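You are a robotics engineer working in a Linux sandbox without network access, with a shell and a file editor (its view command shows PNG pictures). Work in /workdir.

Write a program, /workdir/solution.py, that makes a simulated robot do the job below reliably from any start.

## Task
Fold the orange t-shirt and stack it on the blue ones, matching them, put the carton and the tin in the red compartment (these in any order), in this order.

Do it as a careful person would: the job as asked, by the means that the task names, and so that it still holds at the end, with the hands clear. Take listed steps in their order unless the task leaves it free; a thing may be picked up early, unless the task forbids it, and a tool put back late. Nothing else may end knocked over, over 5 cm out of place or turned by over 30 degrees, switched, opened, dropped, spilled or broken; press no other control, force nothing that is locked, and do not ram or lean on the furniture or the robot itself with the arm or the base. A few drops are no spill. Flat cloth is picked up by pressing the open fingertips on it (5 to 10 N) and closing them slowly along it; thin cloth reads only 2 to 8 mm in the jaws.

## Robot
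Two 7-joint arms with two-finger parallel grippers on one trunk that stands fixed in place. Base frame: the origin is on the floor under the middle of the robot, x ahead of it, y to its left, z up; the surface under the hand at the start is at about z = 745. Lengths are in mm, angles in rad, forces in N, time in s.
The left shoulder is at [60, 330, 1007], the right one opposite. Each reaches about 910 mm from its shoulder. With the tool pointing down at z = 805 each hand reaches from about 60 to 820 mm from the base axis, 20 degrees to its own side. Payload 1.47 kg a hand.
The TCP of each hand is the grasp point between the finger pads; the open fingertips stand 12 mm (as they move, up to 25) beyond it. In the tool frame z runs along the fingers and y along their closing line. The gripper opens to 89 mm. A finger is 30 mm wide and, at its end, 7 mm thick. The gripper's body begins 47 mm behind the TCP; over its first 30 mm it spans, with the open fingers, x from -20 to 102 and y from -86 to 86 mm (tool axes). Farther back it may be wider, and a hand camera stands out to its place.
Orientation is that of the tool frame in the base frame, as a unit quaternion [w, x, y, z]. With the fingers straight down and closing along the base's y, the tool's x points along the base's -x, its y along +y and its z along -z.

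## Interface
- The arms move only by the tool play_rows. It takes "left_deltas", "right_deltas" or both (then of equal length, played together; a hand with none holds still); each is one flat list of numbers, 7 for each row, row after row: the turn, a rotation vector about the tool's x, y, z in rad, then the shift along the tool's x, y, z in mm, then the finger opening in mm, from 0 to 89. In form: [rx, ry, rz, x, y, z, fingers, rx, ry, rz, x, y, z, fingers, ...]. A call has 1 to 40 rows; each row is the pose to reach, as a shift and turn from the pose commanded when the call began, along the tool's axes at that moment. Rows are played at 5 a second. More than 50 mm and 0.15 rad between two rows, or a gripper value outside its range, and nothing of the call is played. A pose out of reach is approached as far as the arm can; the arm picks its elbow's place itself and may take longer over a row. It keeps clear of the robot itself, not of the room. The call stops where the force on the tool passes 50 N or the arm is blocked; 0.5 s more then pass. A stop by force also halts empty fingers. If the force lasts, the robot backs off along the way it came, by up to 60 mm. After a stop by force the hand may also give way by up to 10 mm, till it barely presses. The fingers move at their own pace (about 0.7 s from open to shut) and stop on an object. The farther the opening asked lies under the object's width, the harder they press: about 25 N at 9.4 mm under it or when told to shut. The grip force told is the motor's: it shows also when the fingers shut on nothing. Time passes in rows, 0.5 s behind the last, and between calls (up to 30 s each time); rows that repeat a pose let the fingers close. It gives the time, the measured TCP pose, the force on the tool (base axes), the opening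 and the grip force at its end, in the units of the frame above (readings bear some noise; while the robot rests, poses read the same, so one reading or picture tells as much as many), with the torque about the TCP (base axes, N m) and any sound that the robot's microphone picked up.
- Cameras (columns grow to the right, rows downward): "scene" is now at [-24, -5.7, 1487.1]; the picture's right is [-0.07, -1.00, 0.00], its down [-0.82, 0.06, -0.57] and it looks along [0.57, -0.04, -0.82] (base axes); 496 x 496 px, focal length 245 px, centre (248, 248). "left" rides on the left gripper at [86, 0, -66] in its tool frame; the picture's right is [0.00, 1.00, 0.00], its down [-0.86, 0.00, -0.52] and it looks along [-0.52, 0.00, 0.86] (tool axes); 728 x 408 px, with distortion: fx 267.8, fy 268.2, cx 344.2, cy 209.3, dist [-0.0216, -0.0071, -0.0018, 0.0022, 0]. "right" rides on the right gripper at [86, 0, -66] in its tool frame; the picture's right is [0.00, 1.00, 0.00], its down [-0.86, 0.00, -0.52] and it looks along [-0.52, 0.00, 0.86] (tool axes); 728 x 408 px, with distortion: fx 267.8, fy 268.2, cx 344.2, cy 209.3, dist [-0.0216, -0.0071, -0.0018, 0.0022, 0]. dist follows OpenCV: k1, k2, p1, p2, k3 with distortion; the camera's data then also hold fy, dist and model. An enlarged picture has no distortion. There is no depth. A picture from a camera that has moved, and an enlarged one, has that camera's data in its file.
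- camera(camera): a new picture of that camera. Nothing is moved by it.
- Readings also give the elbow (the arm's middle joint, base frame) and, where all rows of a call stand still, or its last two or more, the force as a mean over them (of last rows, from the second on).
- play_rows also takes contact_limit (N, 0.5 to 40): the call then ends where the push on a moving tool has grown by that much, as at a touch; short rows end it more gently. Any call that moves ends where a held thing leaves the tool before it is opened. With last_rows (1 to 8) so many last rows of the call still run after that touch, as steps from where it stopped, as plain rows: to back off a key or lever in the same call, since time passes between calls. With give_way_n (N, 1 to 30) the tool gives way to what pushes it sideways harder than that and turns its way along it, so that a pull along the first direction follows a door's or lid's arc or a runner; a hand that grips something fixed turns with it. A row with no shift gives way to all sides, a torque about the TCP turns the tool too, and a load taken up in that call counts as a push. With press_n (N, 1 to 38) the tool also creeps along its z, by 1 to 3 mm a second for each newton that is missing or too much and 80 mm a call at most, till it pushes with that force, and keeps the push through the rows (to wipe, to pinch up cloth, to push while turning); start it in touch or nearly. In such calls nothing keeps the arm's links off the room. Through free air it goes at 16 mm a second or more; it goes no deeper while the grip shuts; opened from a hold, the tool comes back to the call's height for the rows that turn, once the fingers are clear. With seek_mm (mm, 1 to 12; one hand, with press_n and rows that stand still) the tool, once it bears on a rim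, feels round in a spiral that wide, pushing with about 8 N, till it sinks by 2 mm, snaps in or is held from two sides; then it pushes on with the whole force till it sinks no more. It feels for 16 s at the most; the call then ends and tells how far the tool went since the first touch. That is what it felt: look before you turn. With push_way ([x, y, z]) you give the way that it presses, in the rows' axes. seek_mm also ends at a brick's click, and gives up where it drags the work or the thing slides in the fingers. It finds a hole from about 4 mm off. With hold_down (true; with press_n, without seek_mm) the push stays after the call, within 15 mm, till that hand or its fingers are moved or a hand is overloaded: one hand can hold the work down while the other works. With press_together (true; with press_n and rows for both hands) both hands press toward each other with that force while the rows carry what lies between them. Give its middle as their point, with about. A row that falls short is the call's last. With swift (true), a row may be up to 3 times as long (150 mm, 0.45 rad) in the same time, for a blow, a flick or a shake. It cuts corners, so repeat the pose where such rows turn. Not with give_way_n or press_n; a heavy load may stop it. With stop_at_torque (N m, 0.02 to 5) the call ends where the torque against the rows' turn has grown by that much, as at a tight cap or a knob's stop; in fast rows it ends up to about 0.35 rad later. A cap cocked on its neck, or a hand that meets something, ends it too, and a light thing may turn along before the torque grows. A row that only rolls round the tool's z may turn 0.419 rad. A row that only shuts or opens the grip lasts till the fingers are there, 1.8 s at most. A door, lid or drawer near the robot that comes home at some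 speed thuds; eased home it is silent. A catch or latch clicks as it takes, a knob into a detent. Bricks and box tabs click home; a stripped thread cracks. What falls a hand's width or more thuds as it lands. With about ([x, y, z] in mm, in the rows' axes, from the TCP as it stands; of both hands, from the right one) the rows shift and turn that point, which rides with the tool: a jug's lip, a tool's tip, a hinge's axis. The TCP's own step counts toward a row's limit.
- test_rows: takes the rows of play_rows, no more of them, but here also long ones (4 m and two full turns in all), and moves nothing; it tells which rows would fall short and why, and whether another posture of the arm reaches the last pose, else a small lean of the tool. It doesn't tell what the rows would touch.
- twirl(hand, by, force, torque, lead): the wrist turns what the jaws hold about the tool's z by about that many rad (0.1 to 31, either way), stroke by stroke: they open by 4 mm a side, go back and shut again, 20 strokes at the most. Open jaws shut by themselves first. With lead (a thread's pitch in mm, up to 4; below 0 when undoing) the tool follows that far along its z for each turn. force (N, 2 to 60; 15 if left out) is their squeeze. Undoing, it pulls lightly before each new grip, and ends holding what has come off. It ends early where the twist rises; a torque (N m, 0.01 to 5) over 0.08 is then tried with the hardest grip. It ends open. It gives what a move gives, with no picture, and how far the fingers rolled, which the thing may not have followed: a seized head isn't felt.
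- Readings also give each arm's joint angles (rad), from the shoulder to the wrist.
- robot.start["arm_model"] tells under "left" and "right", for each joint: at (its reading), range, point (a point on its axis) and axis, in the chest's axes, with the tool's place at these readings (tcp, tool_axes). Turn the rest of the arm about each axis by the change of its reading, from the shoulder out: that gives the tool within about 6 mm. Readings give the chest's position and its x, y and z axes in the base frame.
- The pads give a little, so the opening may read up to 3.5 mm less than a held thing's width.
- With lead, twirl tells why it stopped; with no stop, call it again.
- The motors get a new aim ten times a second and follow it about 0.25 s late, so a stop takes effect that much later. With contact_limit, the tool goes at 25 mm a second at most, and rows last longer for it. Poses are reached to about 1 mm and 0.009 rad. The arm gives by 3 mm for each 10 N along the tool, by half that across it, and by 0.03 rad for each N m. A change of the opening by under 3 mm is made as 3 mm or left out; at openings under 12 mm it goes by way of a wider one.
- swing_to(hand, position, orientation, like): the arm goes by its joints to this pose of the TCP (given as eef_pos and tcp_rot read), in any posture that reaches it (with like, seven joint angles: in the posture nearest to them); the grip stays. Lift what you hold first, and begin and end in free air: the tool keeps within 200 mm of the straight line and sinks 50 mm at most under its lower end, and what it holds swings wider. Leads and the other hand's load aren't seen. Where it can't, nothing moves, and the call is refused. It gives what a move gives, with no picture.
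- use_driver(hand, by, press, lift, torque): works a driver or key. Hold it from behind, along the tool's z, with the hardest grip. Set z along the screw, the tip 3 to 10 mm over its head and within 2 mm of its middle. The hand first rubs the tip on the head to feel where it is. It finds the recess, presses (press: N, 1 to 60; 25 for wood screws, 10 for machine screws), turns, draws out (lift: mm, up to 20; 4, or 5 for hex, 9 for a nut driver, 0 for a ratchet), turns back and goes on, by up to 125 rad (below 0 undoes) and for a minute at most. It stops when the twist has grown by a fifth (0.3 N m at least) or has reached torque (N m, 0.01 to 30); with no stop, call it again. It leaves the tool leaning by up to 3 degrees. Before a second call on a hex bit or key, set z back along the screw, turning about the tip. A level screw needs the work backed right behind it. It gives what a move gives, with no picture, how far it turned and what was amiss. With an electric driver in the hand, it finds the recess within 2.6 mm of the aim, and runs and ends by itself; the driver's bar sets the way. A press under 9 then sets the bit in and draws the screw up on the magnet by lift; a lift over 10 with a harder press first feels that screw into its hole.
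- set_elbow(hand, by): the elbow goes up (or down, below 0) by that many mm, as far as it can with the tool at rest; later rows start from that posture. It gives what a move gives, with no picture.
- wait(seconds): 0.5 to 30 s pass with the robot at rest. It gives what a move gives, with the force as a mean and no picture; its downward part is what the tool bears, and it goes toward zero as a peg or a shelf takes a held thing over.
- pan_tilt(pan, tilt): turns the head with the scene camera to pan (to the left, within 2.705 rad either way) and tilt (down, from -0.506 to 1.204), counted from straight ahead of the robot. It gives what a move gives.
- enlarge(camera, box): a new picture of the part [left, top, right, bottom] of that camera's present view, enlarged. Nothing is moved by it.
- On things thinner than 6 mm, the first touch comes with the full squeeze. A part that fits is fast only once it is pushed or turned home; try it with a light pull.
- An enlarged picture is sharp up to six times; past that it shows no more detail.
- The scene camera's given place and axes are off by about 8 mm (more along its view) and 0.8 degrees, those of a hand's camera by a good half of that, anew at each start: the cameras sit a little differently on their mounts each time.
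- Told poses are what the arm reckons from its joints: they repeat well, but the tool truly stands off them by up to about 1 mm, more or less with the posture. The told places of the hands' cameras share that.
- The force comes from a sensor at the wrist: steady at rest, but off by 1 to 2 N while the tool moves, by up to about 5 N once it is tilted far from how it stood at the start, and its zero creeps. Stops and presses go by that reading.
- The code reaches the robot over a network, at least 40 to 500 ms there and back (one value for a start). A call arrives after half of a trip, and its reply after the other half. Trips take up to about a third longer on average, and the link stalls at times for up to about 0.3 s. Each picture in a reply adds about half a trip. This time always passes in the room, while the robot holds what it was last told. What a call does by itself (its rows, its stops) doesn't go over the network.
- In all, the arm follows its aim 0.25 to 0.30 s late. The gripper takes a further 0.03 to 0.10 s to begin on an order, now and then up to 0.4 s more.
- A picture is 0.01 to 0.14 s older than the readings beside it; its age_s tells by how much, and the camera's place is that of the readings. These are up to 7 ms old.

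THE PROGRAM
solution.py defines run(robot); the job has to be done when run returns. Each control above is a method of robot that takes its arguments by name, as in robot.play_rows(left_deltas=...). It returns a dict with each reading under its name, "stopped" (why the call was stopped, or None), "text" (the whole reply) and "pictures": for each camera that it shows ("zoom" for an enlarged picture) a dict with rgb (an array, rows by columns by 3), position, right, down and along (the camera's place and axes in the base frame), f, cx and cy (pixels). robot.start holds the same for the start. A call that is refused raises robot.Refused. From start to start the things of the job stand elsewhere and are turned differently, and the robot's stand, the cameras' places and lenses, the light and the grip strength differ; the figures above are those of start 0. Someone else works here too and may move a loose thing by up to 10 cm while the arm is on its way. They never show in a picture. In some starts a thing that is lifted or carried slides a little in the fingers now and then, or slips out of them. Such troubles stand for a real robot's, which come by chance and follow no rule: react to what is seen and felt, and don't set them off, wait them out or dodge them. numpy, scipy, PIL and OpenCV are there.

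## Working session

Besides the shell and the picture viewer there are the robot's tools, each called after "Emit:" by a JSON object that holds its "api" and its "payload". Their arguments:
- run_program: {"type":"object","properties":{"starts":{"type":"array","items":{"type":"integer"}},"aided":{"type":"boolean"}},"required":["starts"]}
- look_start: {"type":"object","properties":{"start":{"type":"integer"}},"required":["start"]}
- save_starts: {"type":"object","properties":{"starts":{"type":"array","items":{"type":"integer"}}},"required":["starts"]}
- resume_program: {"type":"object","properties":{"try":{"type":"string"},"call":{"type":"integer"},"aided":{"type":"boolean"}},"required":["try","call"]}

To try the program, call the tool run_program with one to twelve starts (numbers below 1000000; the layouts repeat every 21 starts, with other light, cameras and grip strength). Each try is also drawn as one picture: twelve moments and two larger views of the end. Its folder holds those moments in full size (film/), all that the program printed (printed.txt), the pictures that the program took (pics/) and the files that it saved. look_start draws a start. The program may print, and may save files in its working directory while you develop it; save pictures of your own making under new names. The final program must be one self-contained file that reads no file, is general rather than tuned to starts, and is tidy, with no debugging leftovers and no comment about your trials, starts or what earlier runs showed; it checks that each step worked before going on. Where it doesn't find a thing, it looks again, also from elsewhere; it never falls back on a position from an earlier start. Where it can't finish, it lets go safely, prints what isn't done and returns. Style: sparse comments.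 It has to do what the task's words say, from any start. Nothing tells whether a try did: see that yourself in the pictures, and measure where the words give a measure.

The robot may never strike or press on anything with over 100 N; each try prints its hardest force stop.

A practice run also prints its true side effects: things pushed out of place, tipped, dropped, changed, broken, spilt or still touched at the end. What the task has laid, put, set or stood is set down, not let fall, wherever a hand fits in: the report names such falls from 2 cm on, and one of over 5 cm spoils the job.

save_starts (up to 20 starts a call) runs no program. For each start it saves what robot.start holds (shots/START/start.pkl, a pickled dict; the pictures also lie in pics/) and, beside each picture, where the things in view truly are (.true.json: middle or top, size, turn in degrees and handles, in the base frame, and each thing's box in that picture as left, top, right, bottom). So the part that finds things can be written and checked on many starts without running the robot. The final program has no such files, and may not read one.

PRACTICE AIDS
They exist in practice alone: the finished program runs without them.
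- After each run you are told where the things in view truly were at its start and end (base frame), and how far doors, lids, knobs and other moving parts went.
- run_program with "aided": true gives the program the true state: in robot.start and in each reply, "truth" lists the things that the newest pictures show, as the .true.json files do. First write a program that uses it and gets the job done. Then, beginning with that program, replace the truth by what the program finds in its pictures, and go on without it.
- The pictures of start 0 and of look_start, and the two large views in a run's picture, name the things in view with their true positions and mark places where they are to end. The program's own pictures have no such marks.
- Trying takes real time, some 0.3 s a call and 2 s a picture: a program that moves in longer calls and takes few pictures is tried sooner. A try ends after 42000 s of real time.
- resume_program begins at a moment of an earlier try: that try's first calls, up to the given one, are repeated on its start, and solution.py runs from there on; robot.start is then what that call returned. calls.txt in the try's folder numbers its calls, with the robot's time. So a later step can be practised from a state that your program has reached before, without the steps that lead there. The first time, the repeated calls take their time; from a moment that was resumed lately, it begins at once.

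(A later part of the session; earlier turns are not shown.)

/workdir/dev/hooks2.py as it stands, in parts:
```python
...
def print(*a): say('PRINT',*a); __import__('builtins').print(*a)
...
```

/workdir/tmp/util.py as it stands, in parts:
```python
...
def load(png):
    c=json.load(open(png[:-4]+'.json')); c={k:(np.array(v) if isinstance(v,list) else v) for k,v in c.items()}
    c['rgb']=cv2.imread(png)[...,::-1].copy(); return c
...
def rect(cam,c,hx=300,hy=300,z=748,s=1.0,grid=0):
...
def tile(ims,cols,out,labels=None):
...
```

View /workdir/tmp/m1.png

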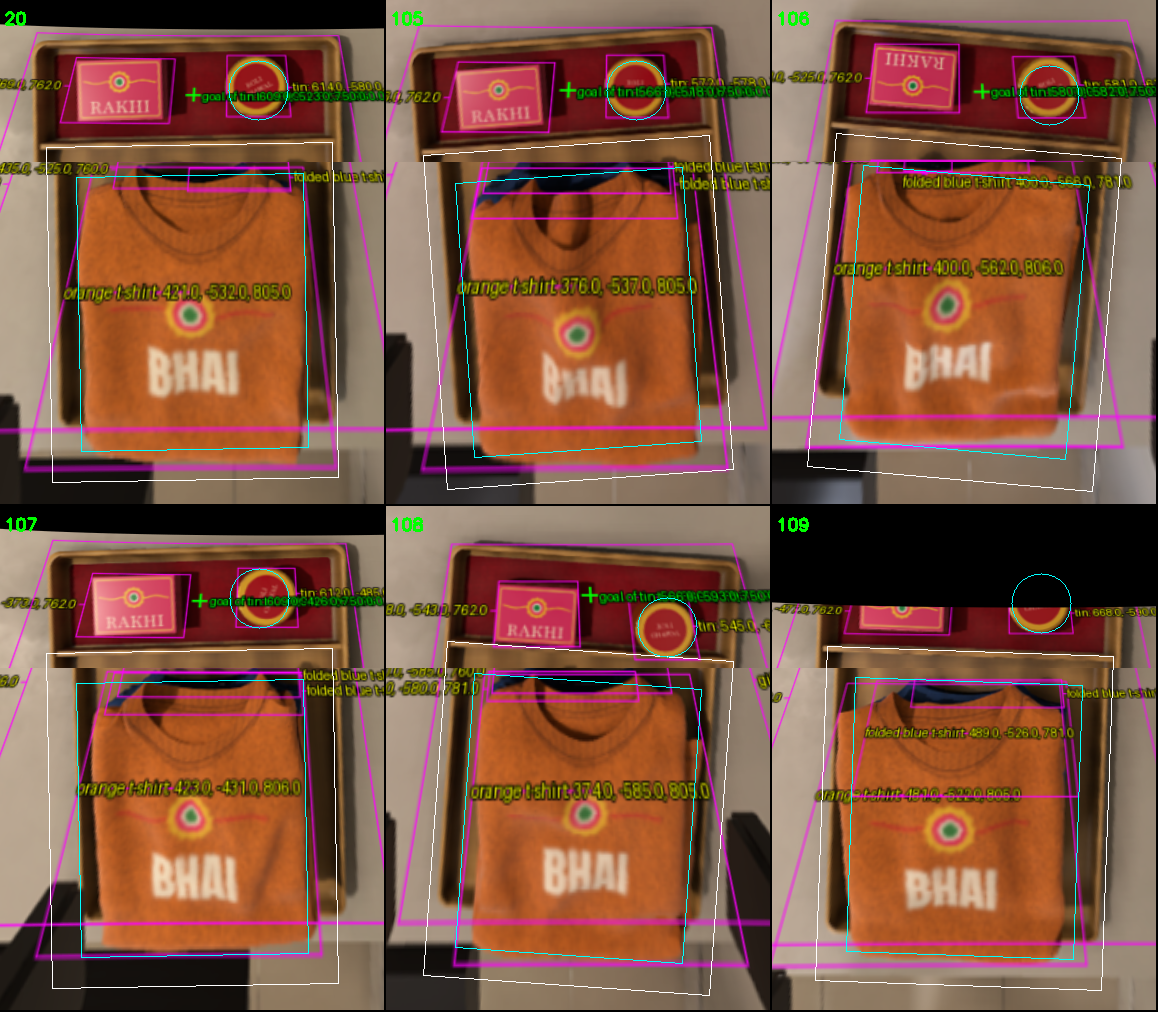

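View /workdir/tmp/m2.png

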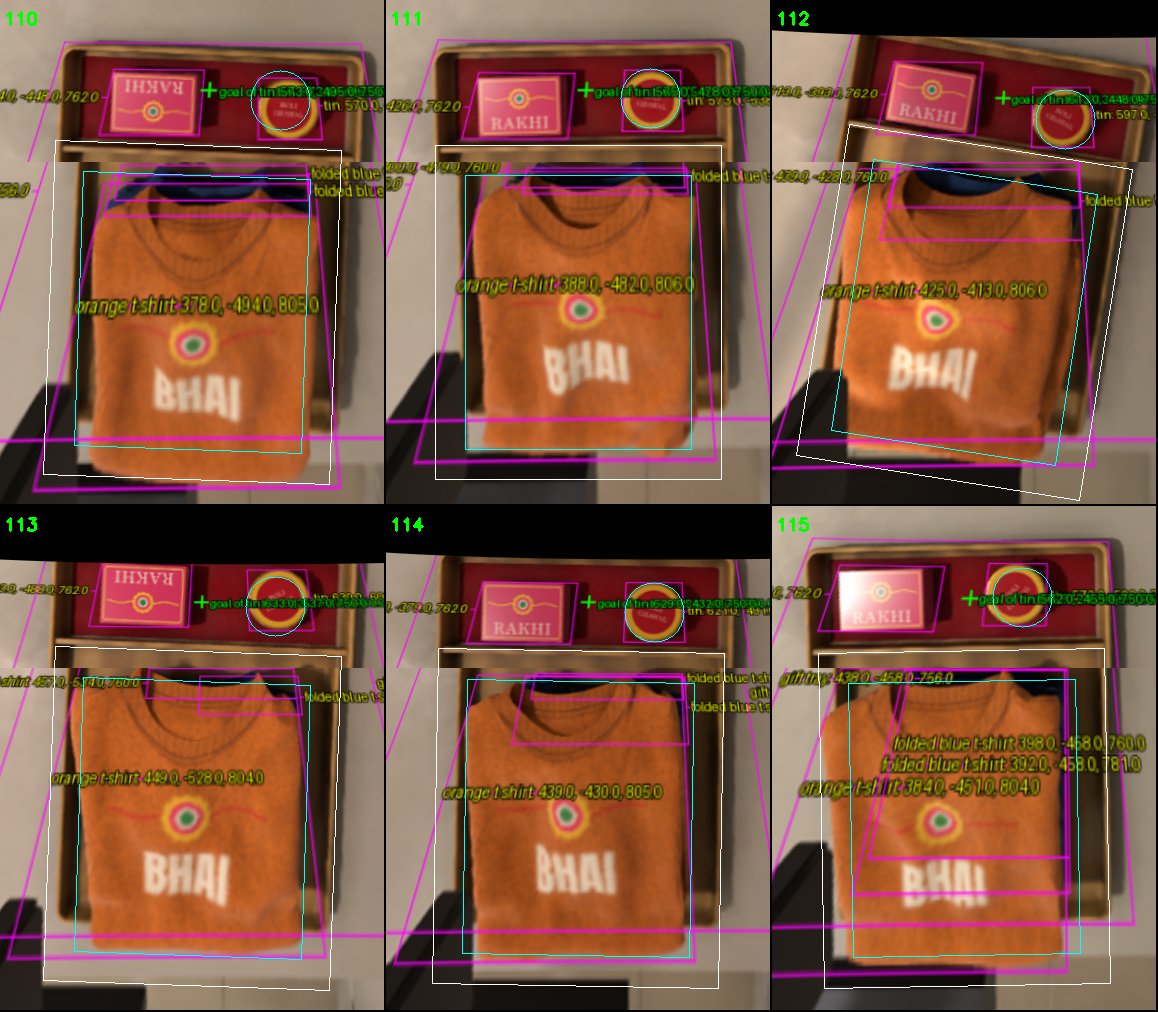

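Emit:
{"api": "run_program", "payload": {"starts": [116,117,118,119,120,121,122,123,124,125,128,136]}}

```text
start 116: the program ran to its end; ended at 964 s after 379 calls; force stops 0; side effects: none; picture: runs/020_start116/film.png
truly, at the start (base frame, mm): orange t-shirt middle [627.0, 411.0, 777.0], its own corners (two of the hem, then the upper outer ends) [[551.0, 431.0, 746.0], [622.0, 417.0, 746.0], [645.0, 302.0, 746.0], [599.0, 501.0, 746.0]], the middle of its top edge [701.0, 364.0, 750.0], 20% lying open; carton middle [382.0, 340.0, 757.0], turned 6.0 degrees; red compartment top [574.0, -364.0, 750.0], turned -86.0 degrees; tin middle [294.0, 352.0, 758.0], turned -58.0 degrees
truly, at the end (base frame, mm): orange t-shirt middle [394.0, -387.0, 805.0], its own corners (two of the hem, then the upper outer ends) [[456.0, -366.0, 804.0], [463.0, -413.0, 797.0], [439.0, -376.0, 801.0], [461.0, -420.0, 809.0]], the middle of its top edge [506.0, -386.0, 793.0], 29% lying open; carton middle [571.0, -317.0, 762.0], turned 95.0 degrees; red compartment top [578.0, -367.0, 750.0], turned -86.0 degrees; tin middle [583.0, -429.0, 763.0], turned -40.0 degrees; folded blue t-shirt middle [398.0, -381.0, 781.0], turned -86.0 degrees; gift tray middle [444.0, -377.0, 756.0], turned -86.0 degrees; folded blue t-shirt middle [405.0, -378.0, 760.0], turned -86.0 degrees
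Starting over with the t-shirt: the second side is not folded neatly

start 117: the program ran to its end; ended at 467 s after 232 calls; force stops 0; side effects: none; picture: runs/020_start117/film.png
truly, at the start (base frame, mm): orange t-shirt middle [691.0, 278.0, 777.0], its own corners (two of the hem, then the upper outer ends) [[614.0, 297.0, 746.0], [685.0, 283.0, 746.0], [708.0, 169.0, 746.0], [661.0, 368.0, 746.0]], the middle of its top edge [764.0, 231.0, 750.0], 20% lying open; carton middle [375.0, 286.0, 757.0], turned 76.0 degrees; red compartment top [577.0, -465.0, 750.0], turned -85.0 degrees; tin middle [285.0, 275.0, 758.0], turned -125.0 degrees
truly, at the end (base frame, mm): orange t-shirt middle [397.0, -470.0, 805.0], its own corners (two of the hem, then the upper outer ends) [[458.0, -459.0, 798.0], [487.0, -514.0, 798.0], [406.0, -523.0, 801.0], [464.0, -491.0, 818.0]], the middle of its top edge [503.0, -461.0, 793.0], 28% lying open; carton middle [578.0, -404.0, 762.0], turned 95.0 degrees; red compartment top [580.0, -461.0, 750.0], turned -85.0 degrees; tin middle [589.0, -516.0, 763.0], turned -130.0 degrees; folded blue t-shirt middle [400.0, -477.0, 781.0], turned -85.0 degrees; gift tray middle [446.0, -473.0, 756.0], turned -85.0 degrees; folded blue t-shirt middle [407.0, -474.0, 760.0], turned -85.0 degrees

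start 118: the program ran to its end; ended at 879 s after 363 calls; force stops 0; side effects: none; picture: runs/020_start118/film.png
truly, at the start (base frame, mm): orange t-shirt middle [665.0, 196.0, 777.0], its own corners (two of the hem, then the upper outer ends) [[587.0, 180.0, 746.0], [658.0, 198.0, 746.0], [727.0, 104.0, 746.0], [600.0, 264.0, 746.0]], the middle of its top edge [751.0, 185.0, 750.0], 20% lying open; carton middle [388.0, 197.0, 757.0], turned -138.0 degrees; red compartment top [577.0, -470.0, 750.0], turned -89.0 degrees; tin middle [299.0, 256.0, 758.0], turned -98.0 degrees; folded blue t-shirt middle [397.0, -473.0, 781.0], turned -89.0 degrees
truly, at the end (base frame, mm): orange t-shirt middle [396.0, -480.0, 805.0], its own corners (two of the hem, then the upper outer ends) [[472.0, -454.0, 802.0], [475.0, -506.0, 798.0], [443.0, -454.0, 804.0], [446.0, -528.0, 813.0]], the middle of its top edge [513.0, -481.0, 793.0], 27% lying open; carton middle [576.0, -428.0, 762.0], turned -90.0 degrees; red compartment top [584.0, -477.0, 750.0], turned -90.0 degrees; tin middle [577.0, -541.0, 763.0], turned -15.0 degrees; folded blue t-shirt middle [404.0, -478.0, 781.0], turned -90.0 degrees; gift tray middle [450.0, -478.0, 756.0], turned -90.0 degrees; folded blue t-shirt middle [410.0, -479.0, 760.0], turned -90.0 degrees
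The t-shirt differs from the pile by 26 mm.

start 119: the program ran to its end; ended at 469 s after 219 calls; force stops 0; side effects: none; picture: runs/020_start119/film.png
truly, at the start (base frame, mm): orange t-shirt middle [713.0, 245.0, 777.0], its own corners (two of the hem, then the upper outer ends) [[633.0, 248.0, 746.0], [706.0, 249.0, 746.0], [753.0, 142.0, 746.0], [665.0, 327.0, 746.0]], the middle of its top edge [794.0, 215.0, 750.0], 20% lying open; carton middle [460.0, 168.0, 757.0], turned 36.0 degrees; red compartment top [614.0, -529.0, 750.0], turned -89.0 degrees; tin middle [350.0, 233.0, 758.0], turned -106.0 degrees
truly, at the end (base frame, mm): orange t-shirt middle [421.0, -537.0, 806.0], its own corners (two of the hem, then the upper outer ends) [[505.0, -521.0, 809.0], [497.0, -558.0, 800.0], [415.0, -561.0, 802.0], [496.0, -550.0, 816.0]], the middle of its top edge [520.0, -535.0, 794.0], 26% lying open; carton middle [603.0, -480.0, 762.0], turned 90.0 degrees; red compartment top [613.0, -531.0, 750.0], turned -90.0 degrees; tin middle [607.0, -592.0, 763.0], turned -67.0 degrees; folded blue t-shirt middle [433.0, -532.0, 781.0], turned -89.0 degrees; gift tray middle [479.0, -532.0, 756.0], turned -90.0 degrees; folded blue t-shirt middle [439.0, -533.0, 760.0], turned -89.0 degrees

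start 120: the program ran to its end; ended at 435 s after 226 calls; force stops 0; side effects: none; picture: runs/020_start120/film.png
truly, at the start (base frame, mm): orange t-shirt middle [672.0, 324.0, 777.0], its own corners (two of the hem, then the upper outer ends) [[593.0, 328.0, 746.0], [666.0, 328.0, 746.0], [711.0, 220.0, 746.0], [625.0, 406.0, 746.0]], the middle of its top edge [753.0, 293.0, 750.0], 20% lying open; carton middle [431.0, 331.0, 757.0], turned -17.0 degrees; red compartment top [562.0, -391.0, 750.0], turned -93.0 degrees; tin middle [328.0, 305.0, 758.0], turned -105.0 degrees
truly, at the end (base frame, mm): orange t-shirt middle [380.0, -365.0, 804.0], its own corners (two of the hem, then the upper outer ends) [[446.0, -365.0, 799.0], [443.0, -397.0, 800.0], [443.0, -316.0, 801.0], [450.0, -402.0, 806.0]], the middle of its top edge [491.0, -377.0, 793.0], 28% lying open; carton middle [562.0, -325.0, 762.0], turned -93.0 degrees; red compartment top [567.0, -384.0, 750.0], turned -93.0 degrees; tin middle [557.0, -437.0, 763.0], turned -120.0 degrees; folded blue t-shirt middle [387.0, -374.0, 781.0], turned -93.0 degrees; gift tray middle [433.0, -377.0, 756.0], turned -93.0 degrees; folded blue t-shirt middle [392.0, -378.0, 760.0], turned -93.0 degrees

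start 121: the program ran to its end; ended at 2059 s after 747 calls; force stops 0; side effects: none; picture: runs/020_start121/film.png
truly, at the start (base frame, mm): orange t-shirt middle [729.0, 184.0, 777.0], its own corners (two of the hem, then the upper outer ends) [[655.0, 153.0, 746.0], [721.0, 185.0, 746.0], [809.0, 108.0, 746.0], [651.0, 238.0, 746.0]], the middle of its top edge [815.0, 191.0, 750.0], 21% lying open; carton middle [525.0, 166.0, 757.0], turned -166.0 degrees; red compartment top [670.0, -550.0, 750.0], turned -79.0 degrees; tin middle [420.0, 148.0, 758.0], turned -101.0 degrees
truly, at the end (base frame, mm): orange t-shirt middle [480.0, -577.0, 807.0], its own corners (two of the hem, then the upper outer ends) [[544.0, -561.0, 812.0], [556.0, -582.0, 801.0], [499.0, -611.0, 800.0], [526.0, -611.0, 816.0]], the middle of its top edge [577.0, -560.0, 793.0], 25% lying open; carton middle [650.0, -495.0, 762.0], turned -80.0 degrees; red compartment top [669.0, -547.0, 750.0], turned -79.0 degrees; tin middle [673.0, -605.0, 763.0], turned -104.0 degrees; folded blue t-shirt middle [492.0, -579.0, 781.0], turned -79.0 degrees; folded blue t-shirt middle [499.0, -574.0, 760.0], turned -79.0 degrees; gift tray middle [538.0, -571.0, 756.0], turned -79.0 degrees
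The t-shirt differs from the pile by 37 mm.
Starting over with the t-shirt: the t-shirt lies on the tray
Starting over with the t-shirt: the cloth could not be pinched up
Starting over with the t-shirt: the hands would meet
Starting over with the t-shirt: the t-shirt does not lie flat

start 122: the program ran to its end; ended at 473 s after 224 calls; force stops 0; side effects: none; picture: runs/020_start122/film.png
truly, at the start (base frame, mm): orange t-shirt middle [697.0, 306.0, 777.0], its own corners (two of the hem, then the upper outer ends) [[618.0, 318.0, 746.0], [691.0, 310.0, 746.0], [724.0, 198.0, 746.0], [660.0, 393.0, 746.0]], the middle of its top edge [774.0, 266.0, 750.0], 20% lying open; carton middle [509.0, 294.0, 757.0], turned 113.0 degrees; red compartment top [657.0, -475.0, 750.0], turned -90.0 degrees; tin middle [363.0, 240.0, 758.0], turned -91.0 degrees
truly, at the end (base frame, mm): orange t-shirt middle [463.0, -481.0, 804.0], its own corners (two of the hem, then the upper outer ends) [[524.0, -457.0, 812.0], [547.0, -522.0, 797.0], [508.0, -478.0, 799.0], [516.0, -521.0, 811.0]], the middle of its top edge [568.0, -467.0, 793.0], 28% lying open; carton middle [648.0, -427.0, 762.0], turned 90.0 degrees; red compartment top [657.0, -477.0, 750.0], turned -90.0 degrees; tin middle [651.0, -540.0, 763.0], turned -91.0 degrees; folded blue t-shirt middle [477.0, -477.0, 781.0], turned -90.0 degrees; folded blue t-shirt middle [483.0, -478.0, 760.0], turned -90.0 degrees; gift tray middle [523.0, -477.0, 756.0], turned -90.0 degrees

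start 123: the program ran to its end; ended at 477 s after 219 calls; force stops 0; side effects: none; picture: runs/020_start123/film.png
truly, at the start (base frame, mm): orange t-shirt middle [700.0, 229.0, 777.0], its own corners (two of the hem, then the upper outer ends) [[622.0, 243.0, 746.0], [694.0, 234.0, 746.0], [724.0, 121.0, 746.0], [665.0, 317.0, 746.0]], the middle of its top edge [776.0, 187.0, 750.0], 21% lying open; carton middle [465.0, 156.0, 757.0], turned -142.0 degrees; red compartment top [623.0, -516.0, 750.0], turned -87.0 degrees; tin middle [339.0, 189.0, 758.0], turned -102.0 degrees; folded blue t-shirt middle [444.0, -526.0, 781.0], turned -87.0 degrees; folded blue t-shirt middle [451.0, -524.0, 760.0], turned -87.0 degrees; gift tray middle [490.0, -523.0, 756.0], turned -87.0 degrees
truly, at the end (base frame, mm): orange t-shirt middle [430.0, -522.0, 805.0], its own corners (two of the hem, then the upper outer ends) [[497.0, -516.0, 803.0], [496.0, -532.0, 799.0], [443.0, -538.0, 800.0], [478.0, -581.0, 808.0]], the middle of its top edge [538.0, -521.0, 794.0], 26% lying open; carton middle [617.0, -459.0, 762.0], turned -88.0 degrees; red compartment top [625.0, -513.0, 750.0], turned -88.0 degrees; tin middle [624.0, -571.0, 763.0], turned -83.0 degrees; folded blue t-shirt middle [445.0, -521.0, 781.0], turned -88.0 degrees; gift tray middle [491.0, -519.0, 756.0], turned -88.0 degrees; folded blue t-shirt middle [452.0, -520.0, 760.0], turned -88.0 degrees

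start 124: the program ran to its end; ended at 667 s after 293 calls; force stops 0; side effects: none; picture: runs/020_start124/film.png
truly, at the start (base frame, mm): orange t-shirt middle [733.0, 57.0, 777.0], its own corners (two of the hem, then the upper outer ends) [[659.0, 87.0, 746.0], [728.0, 63.0, 746.0], [736.0, -53.0, 746.0], [715.0, 151.0, 746.0]], the middle of its top edge [799.0, 2.0, 750.0], 21% lying open; carton middle [431.0, 101.0, 757.0], turned 16.0 degrees; red compartment top [634.0, -632.0, 750.0], turned -92.0 degrees; tin middle [340.0, 67.0, 758.0], turned -93.0 degrees
truly, at the end (base frame, mm): orange t-shirt middle [451.0, -634.0, 805.0], its own corners (two of the hem, then the upper outer ends) [[506.0, -624.0, 809.0], [525.0, -670.0, 804.0], [478.0, -607.0, 800.0], [509.0, -683.0, 811.0]], the middle of its top edge [568.0, -635.0, 793.0], 28% lying open; carton middle [641.0, -584.0, 762.0], turned 89.0 degrees; red compartment top [636.0, -634.0, 750.0], turned -91.0 degrees; tin middle [642.0, -696.0, 763.0], turned -118.0 degrees; folded blue t-shirt middle [456.0, -630.0, 781.0], turned -91.0 degrees; gift tray middle [502.0, -631.0, 756.0], turned -91.0 degrees; folded blue t-shirt middle [461.0, -632.0, 760.0], turned -91.0 degrees
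Starting over with the t-shirt: the cloth could not be pinched up
Starting over with the t-shirt: the hands would meet
Starting over with the t-shirt: the cloth could not be pinched up
Starting over with the t-shirt: the cloth could not be pinched up

start 125: the program ran to its end; ended at 431 s after 219 calls; force stops 0; side effects: none; picture: runs/020_start125/film.png
truly, at the start (base frame, mm): orange t-shirt middle [746.0, 222.0, 777.0], its own corners (two of the hem, then the upper outer ends) [[667.0, 218.0, 746.0], [739.0, 225.0, 746.0], [794.0, 122.0, 746.0], [692.0, 299.0, 746.0]], the middle of its top edge [830.0, 198.0, 750.0], 21% lying open; carton middle [486.0, 191.0, 757.0], turned -122.0 degrees; red compartment top [607.0, -525.0, 750.0], turned -90.0 degrees; tin middle [326.0, 217.0, 758.0], turned -65.0 degrees; folded blue t-shirt middle [427.0, -525.0, 781.0], turned -90.0 degrees
truly, at the end (base frame, mm): orange t-shirt middle [417.0, -536.0, 805.0], its own corners (two of the hem, then the upper outer ends) [[487.0, -531.0, 813.0], [487.0, -561.0, 804.0], [447.0, -535.0, 797.0], [470.0, -592.0, 810.0]], the middle of its top edge [525.0, -535.0, 798.0], 26% lying open; carton middle [596.0, -484.0, 762.0], turned -91.0 degrees; red compartment top [608.0, -531.0, 750.0], turned -90.0 degrees; tin middle [596.0, -596.0, 763.0], turned -64.0 degrees; folded blue t-shirt middle [428.0, -530.0, 781.0], turned -90.0 degrees; gift tray middle [474.0, -530.0, 756.0], turned -90.0 degrees; folded blue t-shirt middle [433.0, -531.0, 760.0], turned -90.0 degrees

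start 128: the program ran to its end; ended at 459 s after 223 calls; force stops 0; side effects: none; picture: runs/020_start128/film.png
truly, at the start (base frame, mm): orange t-shirt middle [735.0, 321.0, 777.0], its own corners (two of the hem, then the upper outer ends) [[658.0, 304.0, 746.0], [728.0, 323.0, 746.0], [800.0, 231.0, 746.0], [669.0, 388.0, 746.0]], the middle of its top edge [822.0, 312.0, 750.0], 21% lying open; carton middle [470.0, 252.0, 757.0], turned -170.0 degrees; red compartment top [607.0, -425.0, 750.0], turned -90.0 degrees; tin middle [384.0, 328.0, 758.0], turned -70.0 degrees; folded blue t-shirt middle [427.0, -425.0, 781.0], turned -90.0 degrees
truly, at the end (base frame, mm): orange t-shirt middle [426.0, -431.0, 806.0], its own corners (two of the hem, then the upper outer ends) [[504.0, -409.0, 803.0], [514.0, -478.0, 798.0], [430.0, -461.0, 799.0], [488.0, -463.0, 820.0]], the middle of its top edge [525.0, -416.0, 793.0], 26% lying open; carton middle [596.0, -376.0, 762.0], turned -90.0 degrees; red compartment top [610.0, -426.0, 750.0], turned -90.0 degrees; tin middle [599.0, -488.0, 763.0], turned -25.0 degrees; folded blue t-shirt middle [430.0, -427.0, 781.0], turned -90.0 degrees; gift tray middle [476.0, -427.0, 756.0], turned -90.0 degrees; folded blue t-shirt middle [436.0, -428.0, 760.0], turned -90.0 degrees

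start 136: the program ran to its end; ended at 1557 s after 577 calls; force stops 0; side effects: none; picture: runs/020_start136/film.png
truly, at the start (base frame, mm): orange t-shirt middle [668.0, 290.0, 777.0], its own corners (two of the hem, then the upper outer ends) [[592.0, 313.0, 746.0], [663.0, 295.0, 746.0], [679.0, 180.0, 746.0], [644.0, 381.0, 746.0]], the middle of its top edge [739.0, 239.0, 750.0], 21% lying open; carton middle [408.0, 244.0, 757.0], turned -95.0 degrees; red compartment top [557.0, -475.0, 750.0], turned -90.0 degrees; tin middle [325.0, 260.0, 758.0], turned -56.0 degrees
truly, at the end (base frame, mm): orange t-shirt middle [384.0, -471.0, 805.0], its own corners (two of the hem, then the upper outer ends) [[451.0, -466.0, 799.0], [459.0, -507.0, 799.0], [399.0, -477.0, 796.0], [439.0, -509.0, 812.0]], the middle of its top edge [495.0, -484.0, 793.0], 26% lying open; carton middle [570.0, -431.0, 762.0], turned -93.0 degrees; red compartment top [571.0, -481.0, 750.0], turned -93.0 degrees; tin middle [565.0, -543.0, 763.0], turned 6.0 degrees; folded blue t-shirt middle [391.0, -473.0, 781.0], turned -92.0 degrees; gift tray middle [437.0, -476.0, 756.0], turned -93.0 degrees; folded blue t-shirt middle [396.0, -476.0, 760.0], turned -92.0 degrees
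The t-shirt differs from the pile by 30 mm.
The t-shirt differs from the pile by 25 mm.
Starting over with the t-shirt: the t-shirt lies on the tray
Starting over with the t-shirt: the second side is not folded neatly
```

```bash
cd /workdir/tmp; cat > t020.json <<'E'
{"116":[[574,-364],[578,-367],[398,-381],-86,[583,-429]],"117":[[577,-465],[580,-461],[400,-477],-85,[589,-516]],"118":[[577,-470],[584,-477],[404,-478],-90,[577,-541]],
"119":[[614,-529],[613,-531],[433,-532],-89,[607,-592]],"120":[[562,-391],[567,-384],[387,-374],-93,[557,-437]],"121":[[670,-550],[669,-547],[492,-579],-79,[673,-605]],
"122":[[657,-475],[657,-477],[477,-477],-90,[651,-540]],"123":[[623,-516],[625,-513],[445,-521],-87,[624,-571]],"124":[[634,-632],[636,-634],[456,-630],-91,[642,-696]],
"125":[[607,-525],[608,-531],[428,-530],-90,[596,-596]],"128":[[607,-425],[610,-426],[430,-427],-90,[599,-488]],"136":[[557,-475],[571,-481],[391,-473],-92,[565,-543]]}
E
python meas.py t020.json 020; for s in 116 118 121 124 136; do echo $s $(ls ../runs/020_start$s/pics | wc -l); done; ls ../runs/020_start124/pics | head -8; du -sh ../runs
```

```text
116 152
118 152
121 278
124 130
136 226
000_left.json
000_left.png
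000_right.json
000_right.png
000_scene.json
000_scene.png
008_zoom.json
008_zoom.png
4.1G	../runs
```

View /workdir/tmp/m1.png

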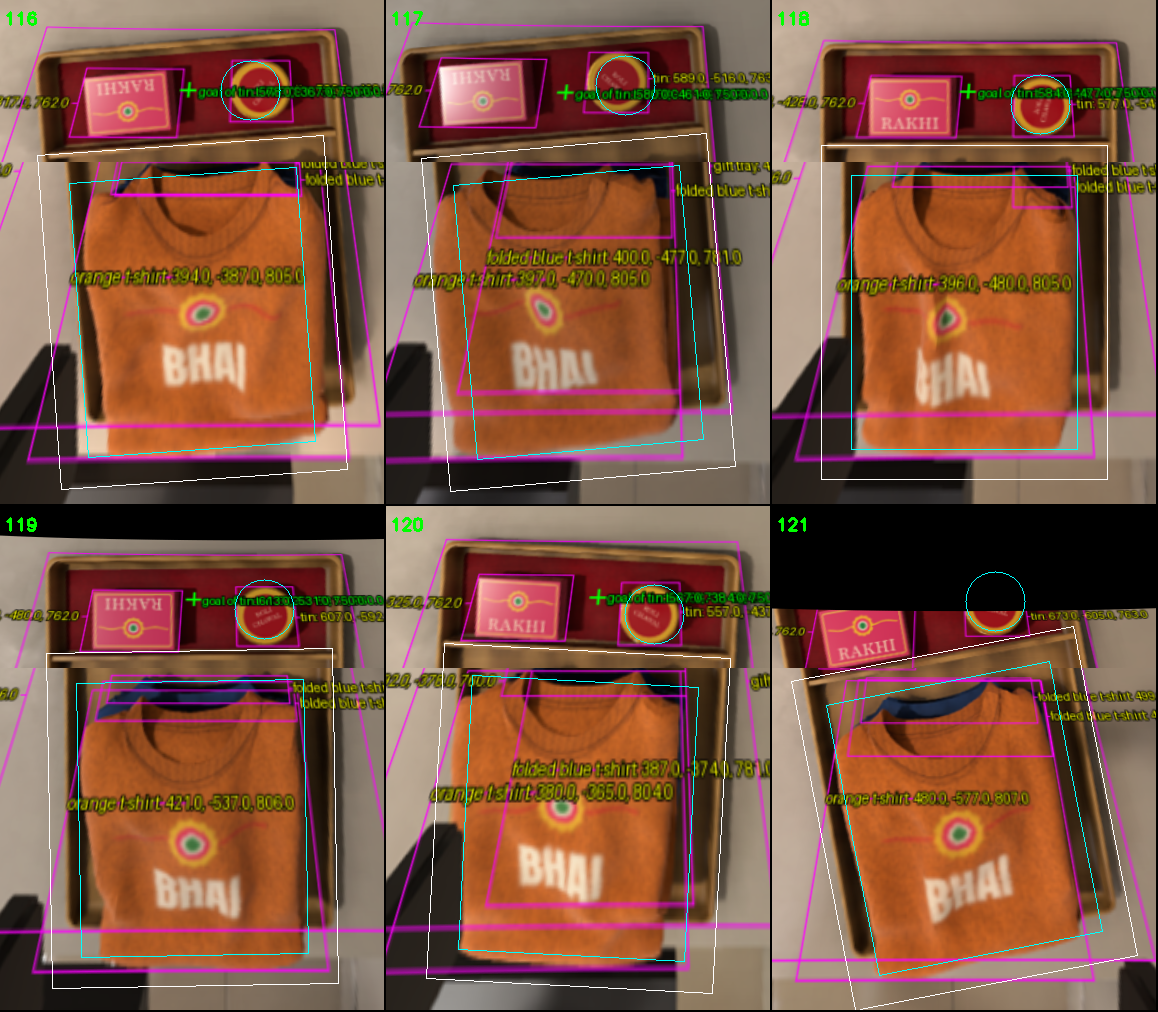

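View /workdir/tmp/m2.png

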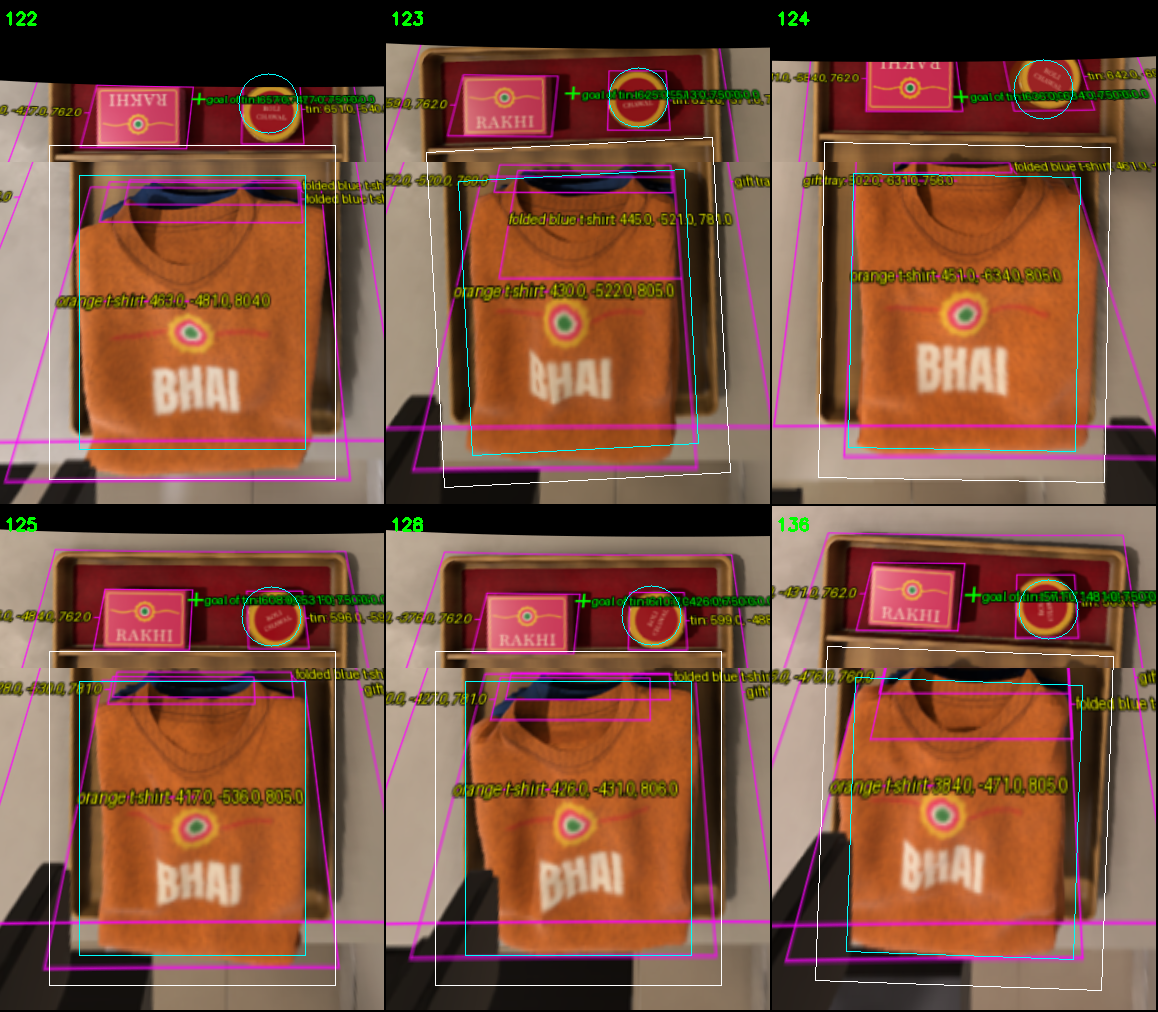

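```bash
cd /workdir/tmp; cat > seq.py <<'E'
# scene zooms of a tidy run, redrawn from above, between two calls
import sys,glob,cv2,numpy as np
from util import *
run,a,b,cols,sc=sys.argv[1],int(sys.argv[2]),int(sys.argv[3]),int(sys.argv[4]),float(sys.argv[5])
ims=[];lab=[]
for p in sorted(glob.glob(f'../runs/{run}/pics/*_zoom.png')):
    n=int(p.split('/')[-1][:3])
    if not a<=n<=b: continue
    c=load(p)
    if c['position'][2]<1400 and len(sys.argv)<8: continue
    im=rect(c,(560,-130),330,470,s=sc)
    r,g,bl=np.moveaxis(im.astype(float)+1,2,0)
    m=(bl/r<.42)&(g/r>.35)&(g/r<.62)&(r>70)
    ys,xs=np.nonzero(m)
    if m.sum()<9000*sc*sc: continue
    ims.append(np.clip(im*(200/np.percentile(im,95)),0,255).astype(np.uint8)); lab.append(n)
print(len(ims),lab); tile(ims,cols,sys.argv[6],lab)
E
python seq.py 020_start124 15 170 4 0.4 o.png; sed -n 15,135p ../runs/020_start124/calls.txt | awk '{printf "%s:%s(%s) ",$1,substr($4,1,2),$2}' | fold -w 200; cat ../runs/020_start124/printed.txt
```

```text
19 [32, 35, 36, 49, 50, 56, 57, 80, 81, 102, 103, 114, 115, 129, 130, 144, 145, 159, 160]
15:pl(30.7) 16:en(30.9) 17:pl(32.4) 18:sw(34.7) 19:sw(36.8) 20:pl(39.5) 21:en(39.7) 22:pl(41.0) 23:sw(44.0) 24:sw(46.0) 25:en(46.2) 26:en(46.6) 27:sw(47.9) 28:en(48.1) 29:en(48.6) 30:sw(51.7) 31:pl(56
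.0) 32:pl(57.1) 33:pl(60.4) 34:pl(62.3) 35:sw(65.0) 36:sw(69.2) 37:en(69.4) 38:en(69.9) 39:pl(73.7) 40:pl(77.2) 41:sw(78.4) 42:sw(79.5) 43:en(79.7) 44:en(80.2) 45:sw(82.9) 46:pl(84.6) 47:pl(87.7) 48:p
l(89.5) 49:pl(91.0) 50:pl(94.8) 51:pl(96.5) 52:pl(98.0) 53:pl(101.8) 54:pl(103.3) 55:pl(104.8) 56:pl(108.6) 57:pl(111.5) 58:pl(113.9) 59:sw(116.1) 60:sw(117.2) 61:en(117.5) 62:en(117.9) 63:sw(121.2) 6
4:pl(123.0) 65:pl(126.5) 66:pl(128.9) 67:pl(130.2) 68:pl(133.8) 69:pl(135.5) 70:pl(136.9) 71:pl(140.7) 72:pl(142.2) 73:pl(143.6) 74:pl(147.3) 75:pl(150.3) 76:pl(152.6) 77:sw(154.7) 78:sw(155.8) 79:en(
156.1) 80:en(156.5) 81:sw(158.9) 82:pl(160.4) 83:pl(169.0) 84:pl(177.7) 85:pl(178.7) 86:pl(181.7) 87:sw(184.7) 88:en(184.9) 89:en(185.3) 90:sw(188.1) 91:sw(190.4) 92:pl(192.9) 93:pl(196.3) 94:pl(203.2
) 95:pl(205.7) 96:pl(209.9) 97:pl(212.9) 98:sw(217.6) 99:sw(220.6) 100:en(220.8) 101:en(221.2) 102:sw(226.7) 103:sw(229.6) 104:pl(231.4) 105:pl(239.9) 106:pl(245.1) 107:pl(246.8) 108:pl(251.1) 109:pl(
254.4) 110:sw(258.8) 111:sw(262.2) 112:en(262.5) 113:en(262.8) 114:sw(265.6) 115:sw(267.6) 116:pl(269.5) 117:pl(277.5) 118:pl(280.4) 119:pl(289.4) 120:pl(296.0) 121:pl(300.8) 122:pl(303.5) 123:sw(305.
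9) 124:sw(308.4) 125:en(308.6) 126:en(309.0) 127:sw(312.2) 128:sw(315.2) 129:pl(317.8) 130:pl(325.5) 131:pl(331.8) 132:pl(333.7) 133:pl(338.4) 134:pl(341.5) 135:sw(346.7) Starting over with the t-shirt: the cloth could not be pinched up
Starting over with the t-shirt: the hands would meet
Starting over with the t-shirt: the cloth could not be pinched up
Starting over with the t-shirt: the cloth could not be pinched up
```

View /workdir/tmp/o.png

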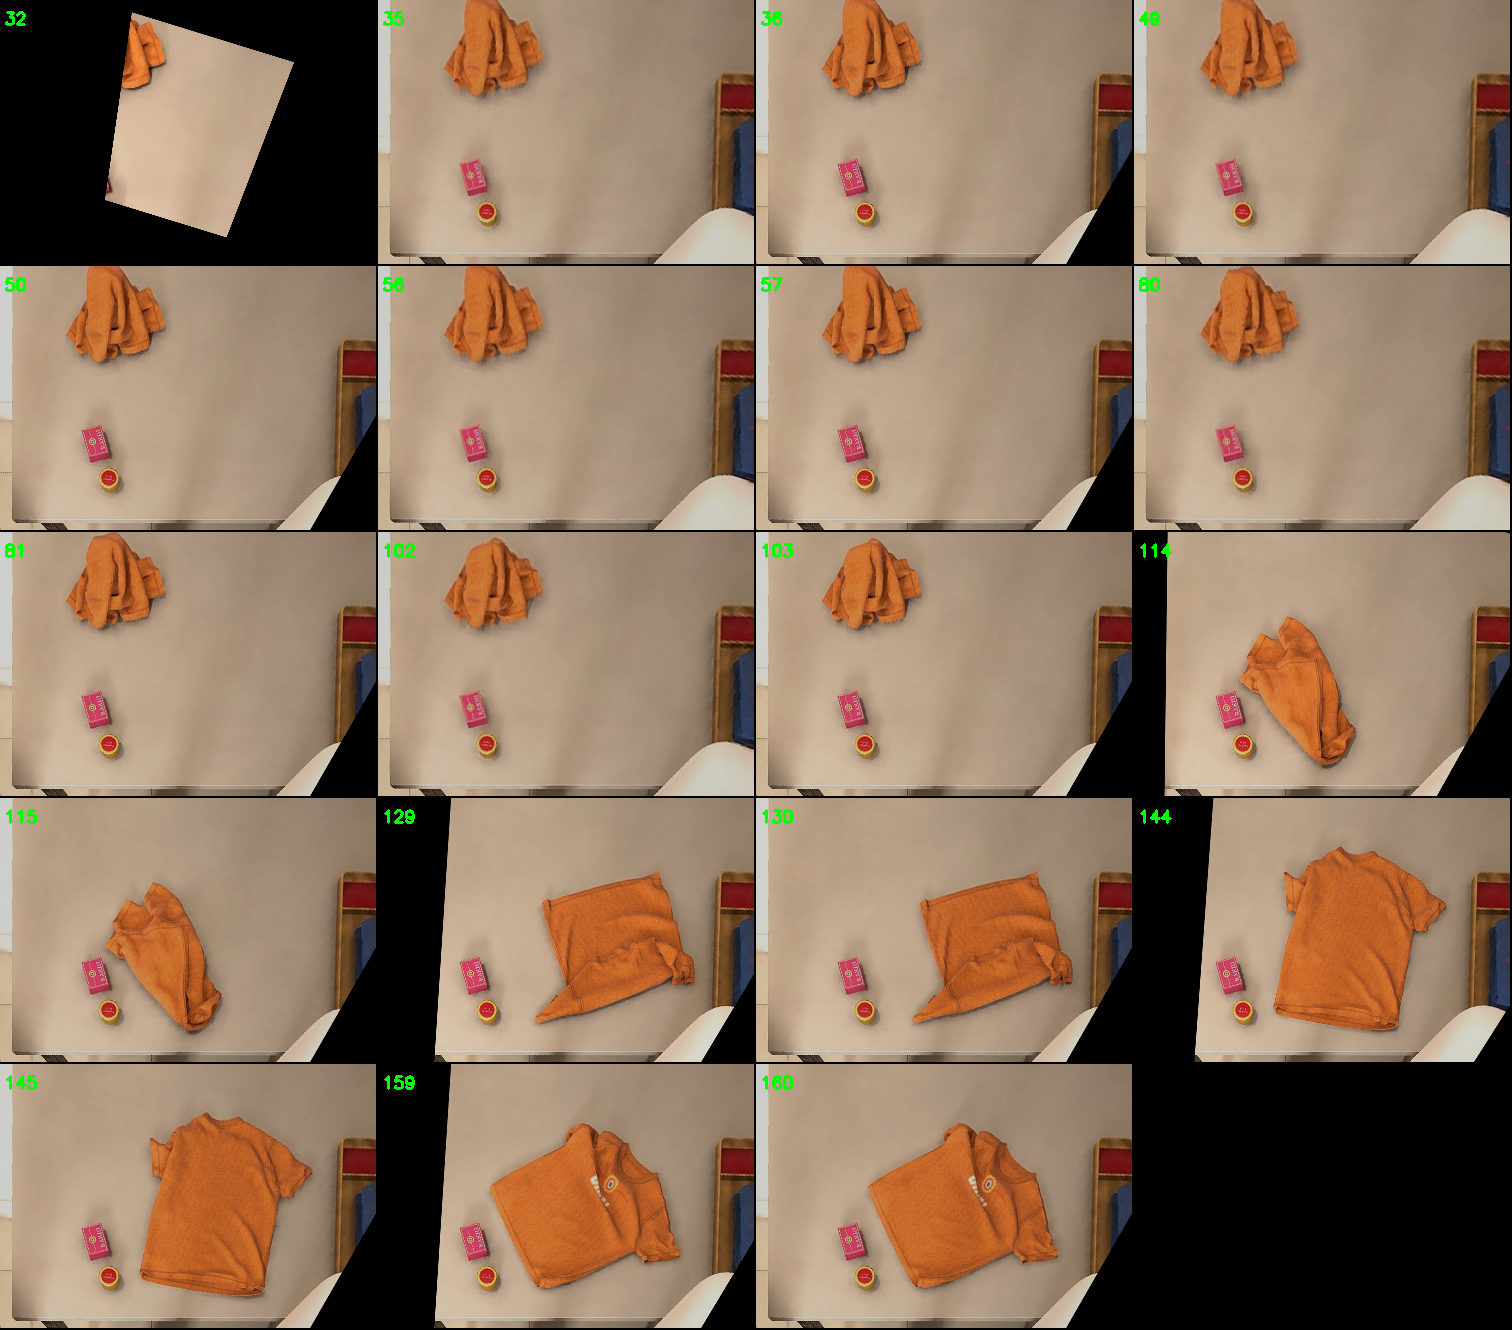

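```bash
cd /workdir/tmp; cat > seq.py <<'E'
# scene zooms of a tidy run, redrawn from above, between two calls
import sys,glob,cv2,numpy as np
from util import *
run,a,b,cols,sc=sys.argv[1],int(sys.argv[2]),int(sys.argv[3]),int(sys.argv[4]),float(sys.argv[5])
ims=[];lab=[];last=-9
for p in sorted(glob.glob(f'../runs/{run}/pics/*_zoom.png')):
    n=int(p.split('/')[-1][:3])
    if not a<=n<=b or n==last+1: continue
    c=load(p)
    if c['position'][2]<1400 and len(sys.argv)<8: continue
    im=rect(c,(560,-170),320,420,s=sc,z=748 if c['position'][2]>1400 else 806)
    r,g,bl=np.moveaxis(im.astype(float)+1,2,0)
    m=(bl/r<.42)&(g/r>.35)&(g/r<.62)&(r>70)
    if m.sum()<15000*sc*sc: continue
    ims.append(np.clip(im*(200/np.percentile(im,95)),0,255).astype(np.uint8)); lab.append(n); last=n
print(len(ims),lab); tile(ims,cols,sys.argv[6],lab)
E
python seq.py 020_start121 34 800 7 0.27 o.png h
```

```text
64 [35, 44, 61, 78, 94, 109, 124, 134, 145, 157, 160, 162, 176, 178, 195, 198, 205, 215, 228, 242, 255, 275, 295, 308, 321, 334, 347, 360, 373, 385, 398, 411, 417, 427, 439, 452, 464, 477, 490, 512, 524, 540, 552, 565, 572, 580, 593, 605, 621, 633, 646, 658, 667, 677, 688, 691, 693, 705, 713, 716, 736, 756, 778, 799]
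```

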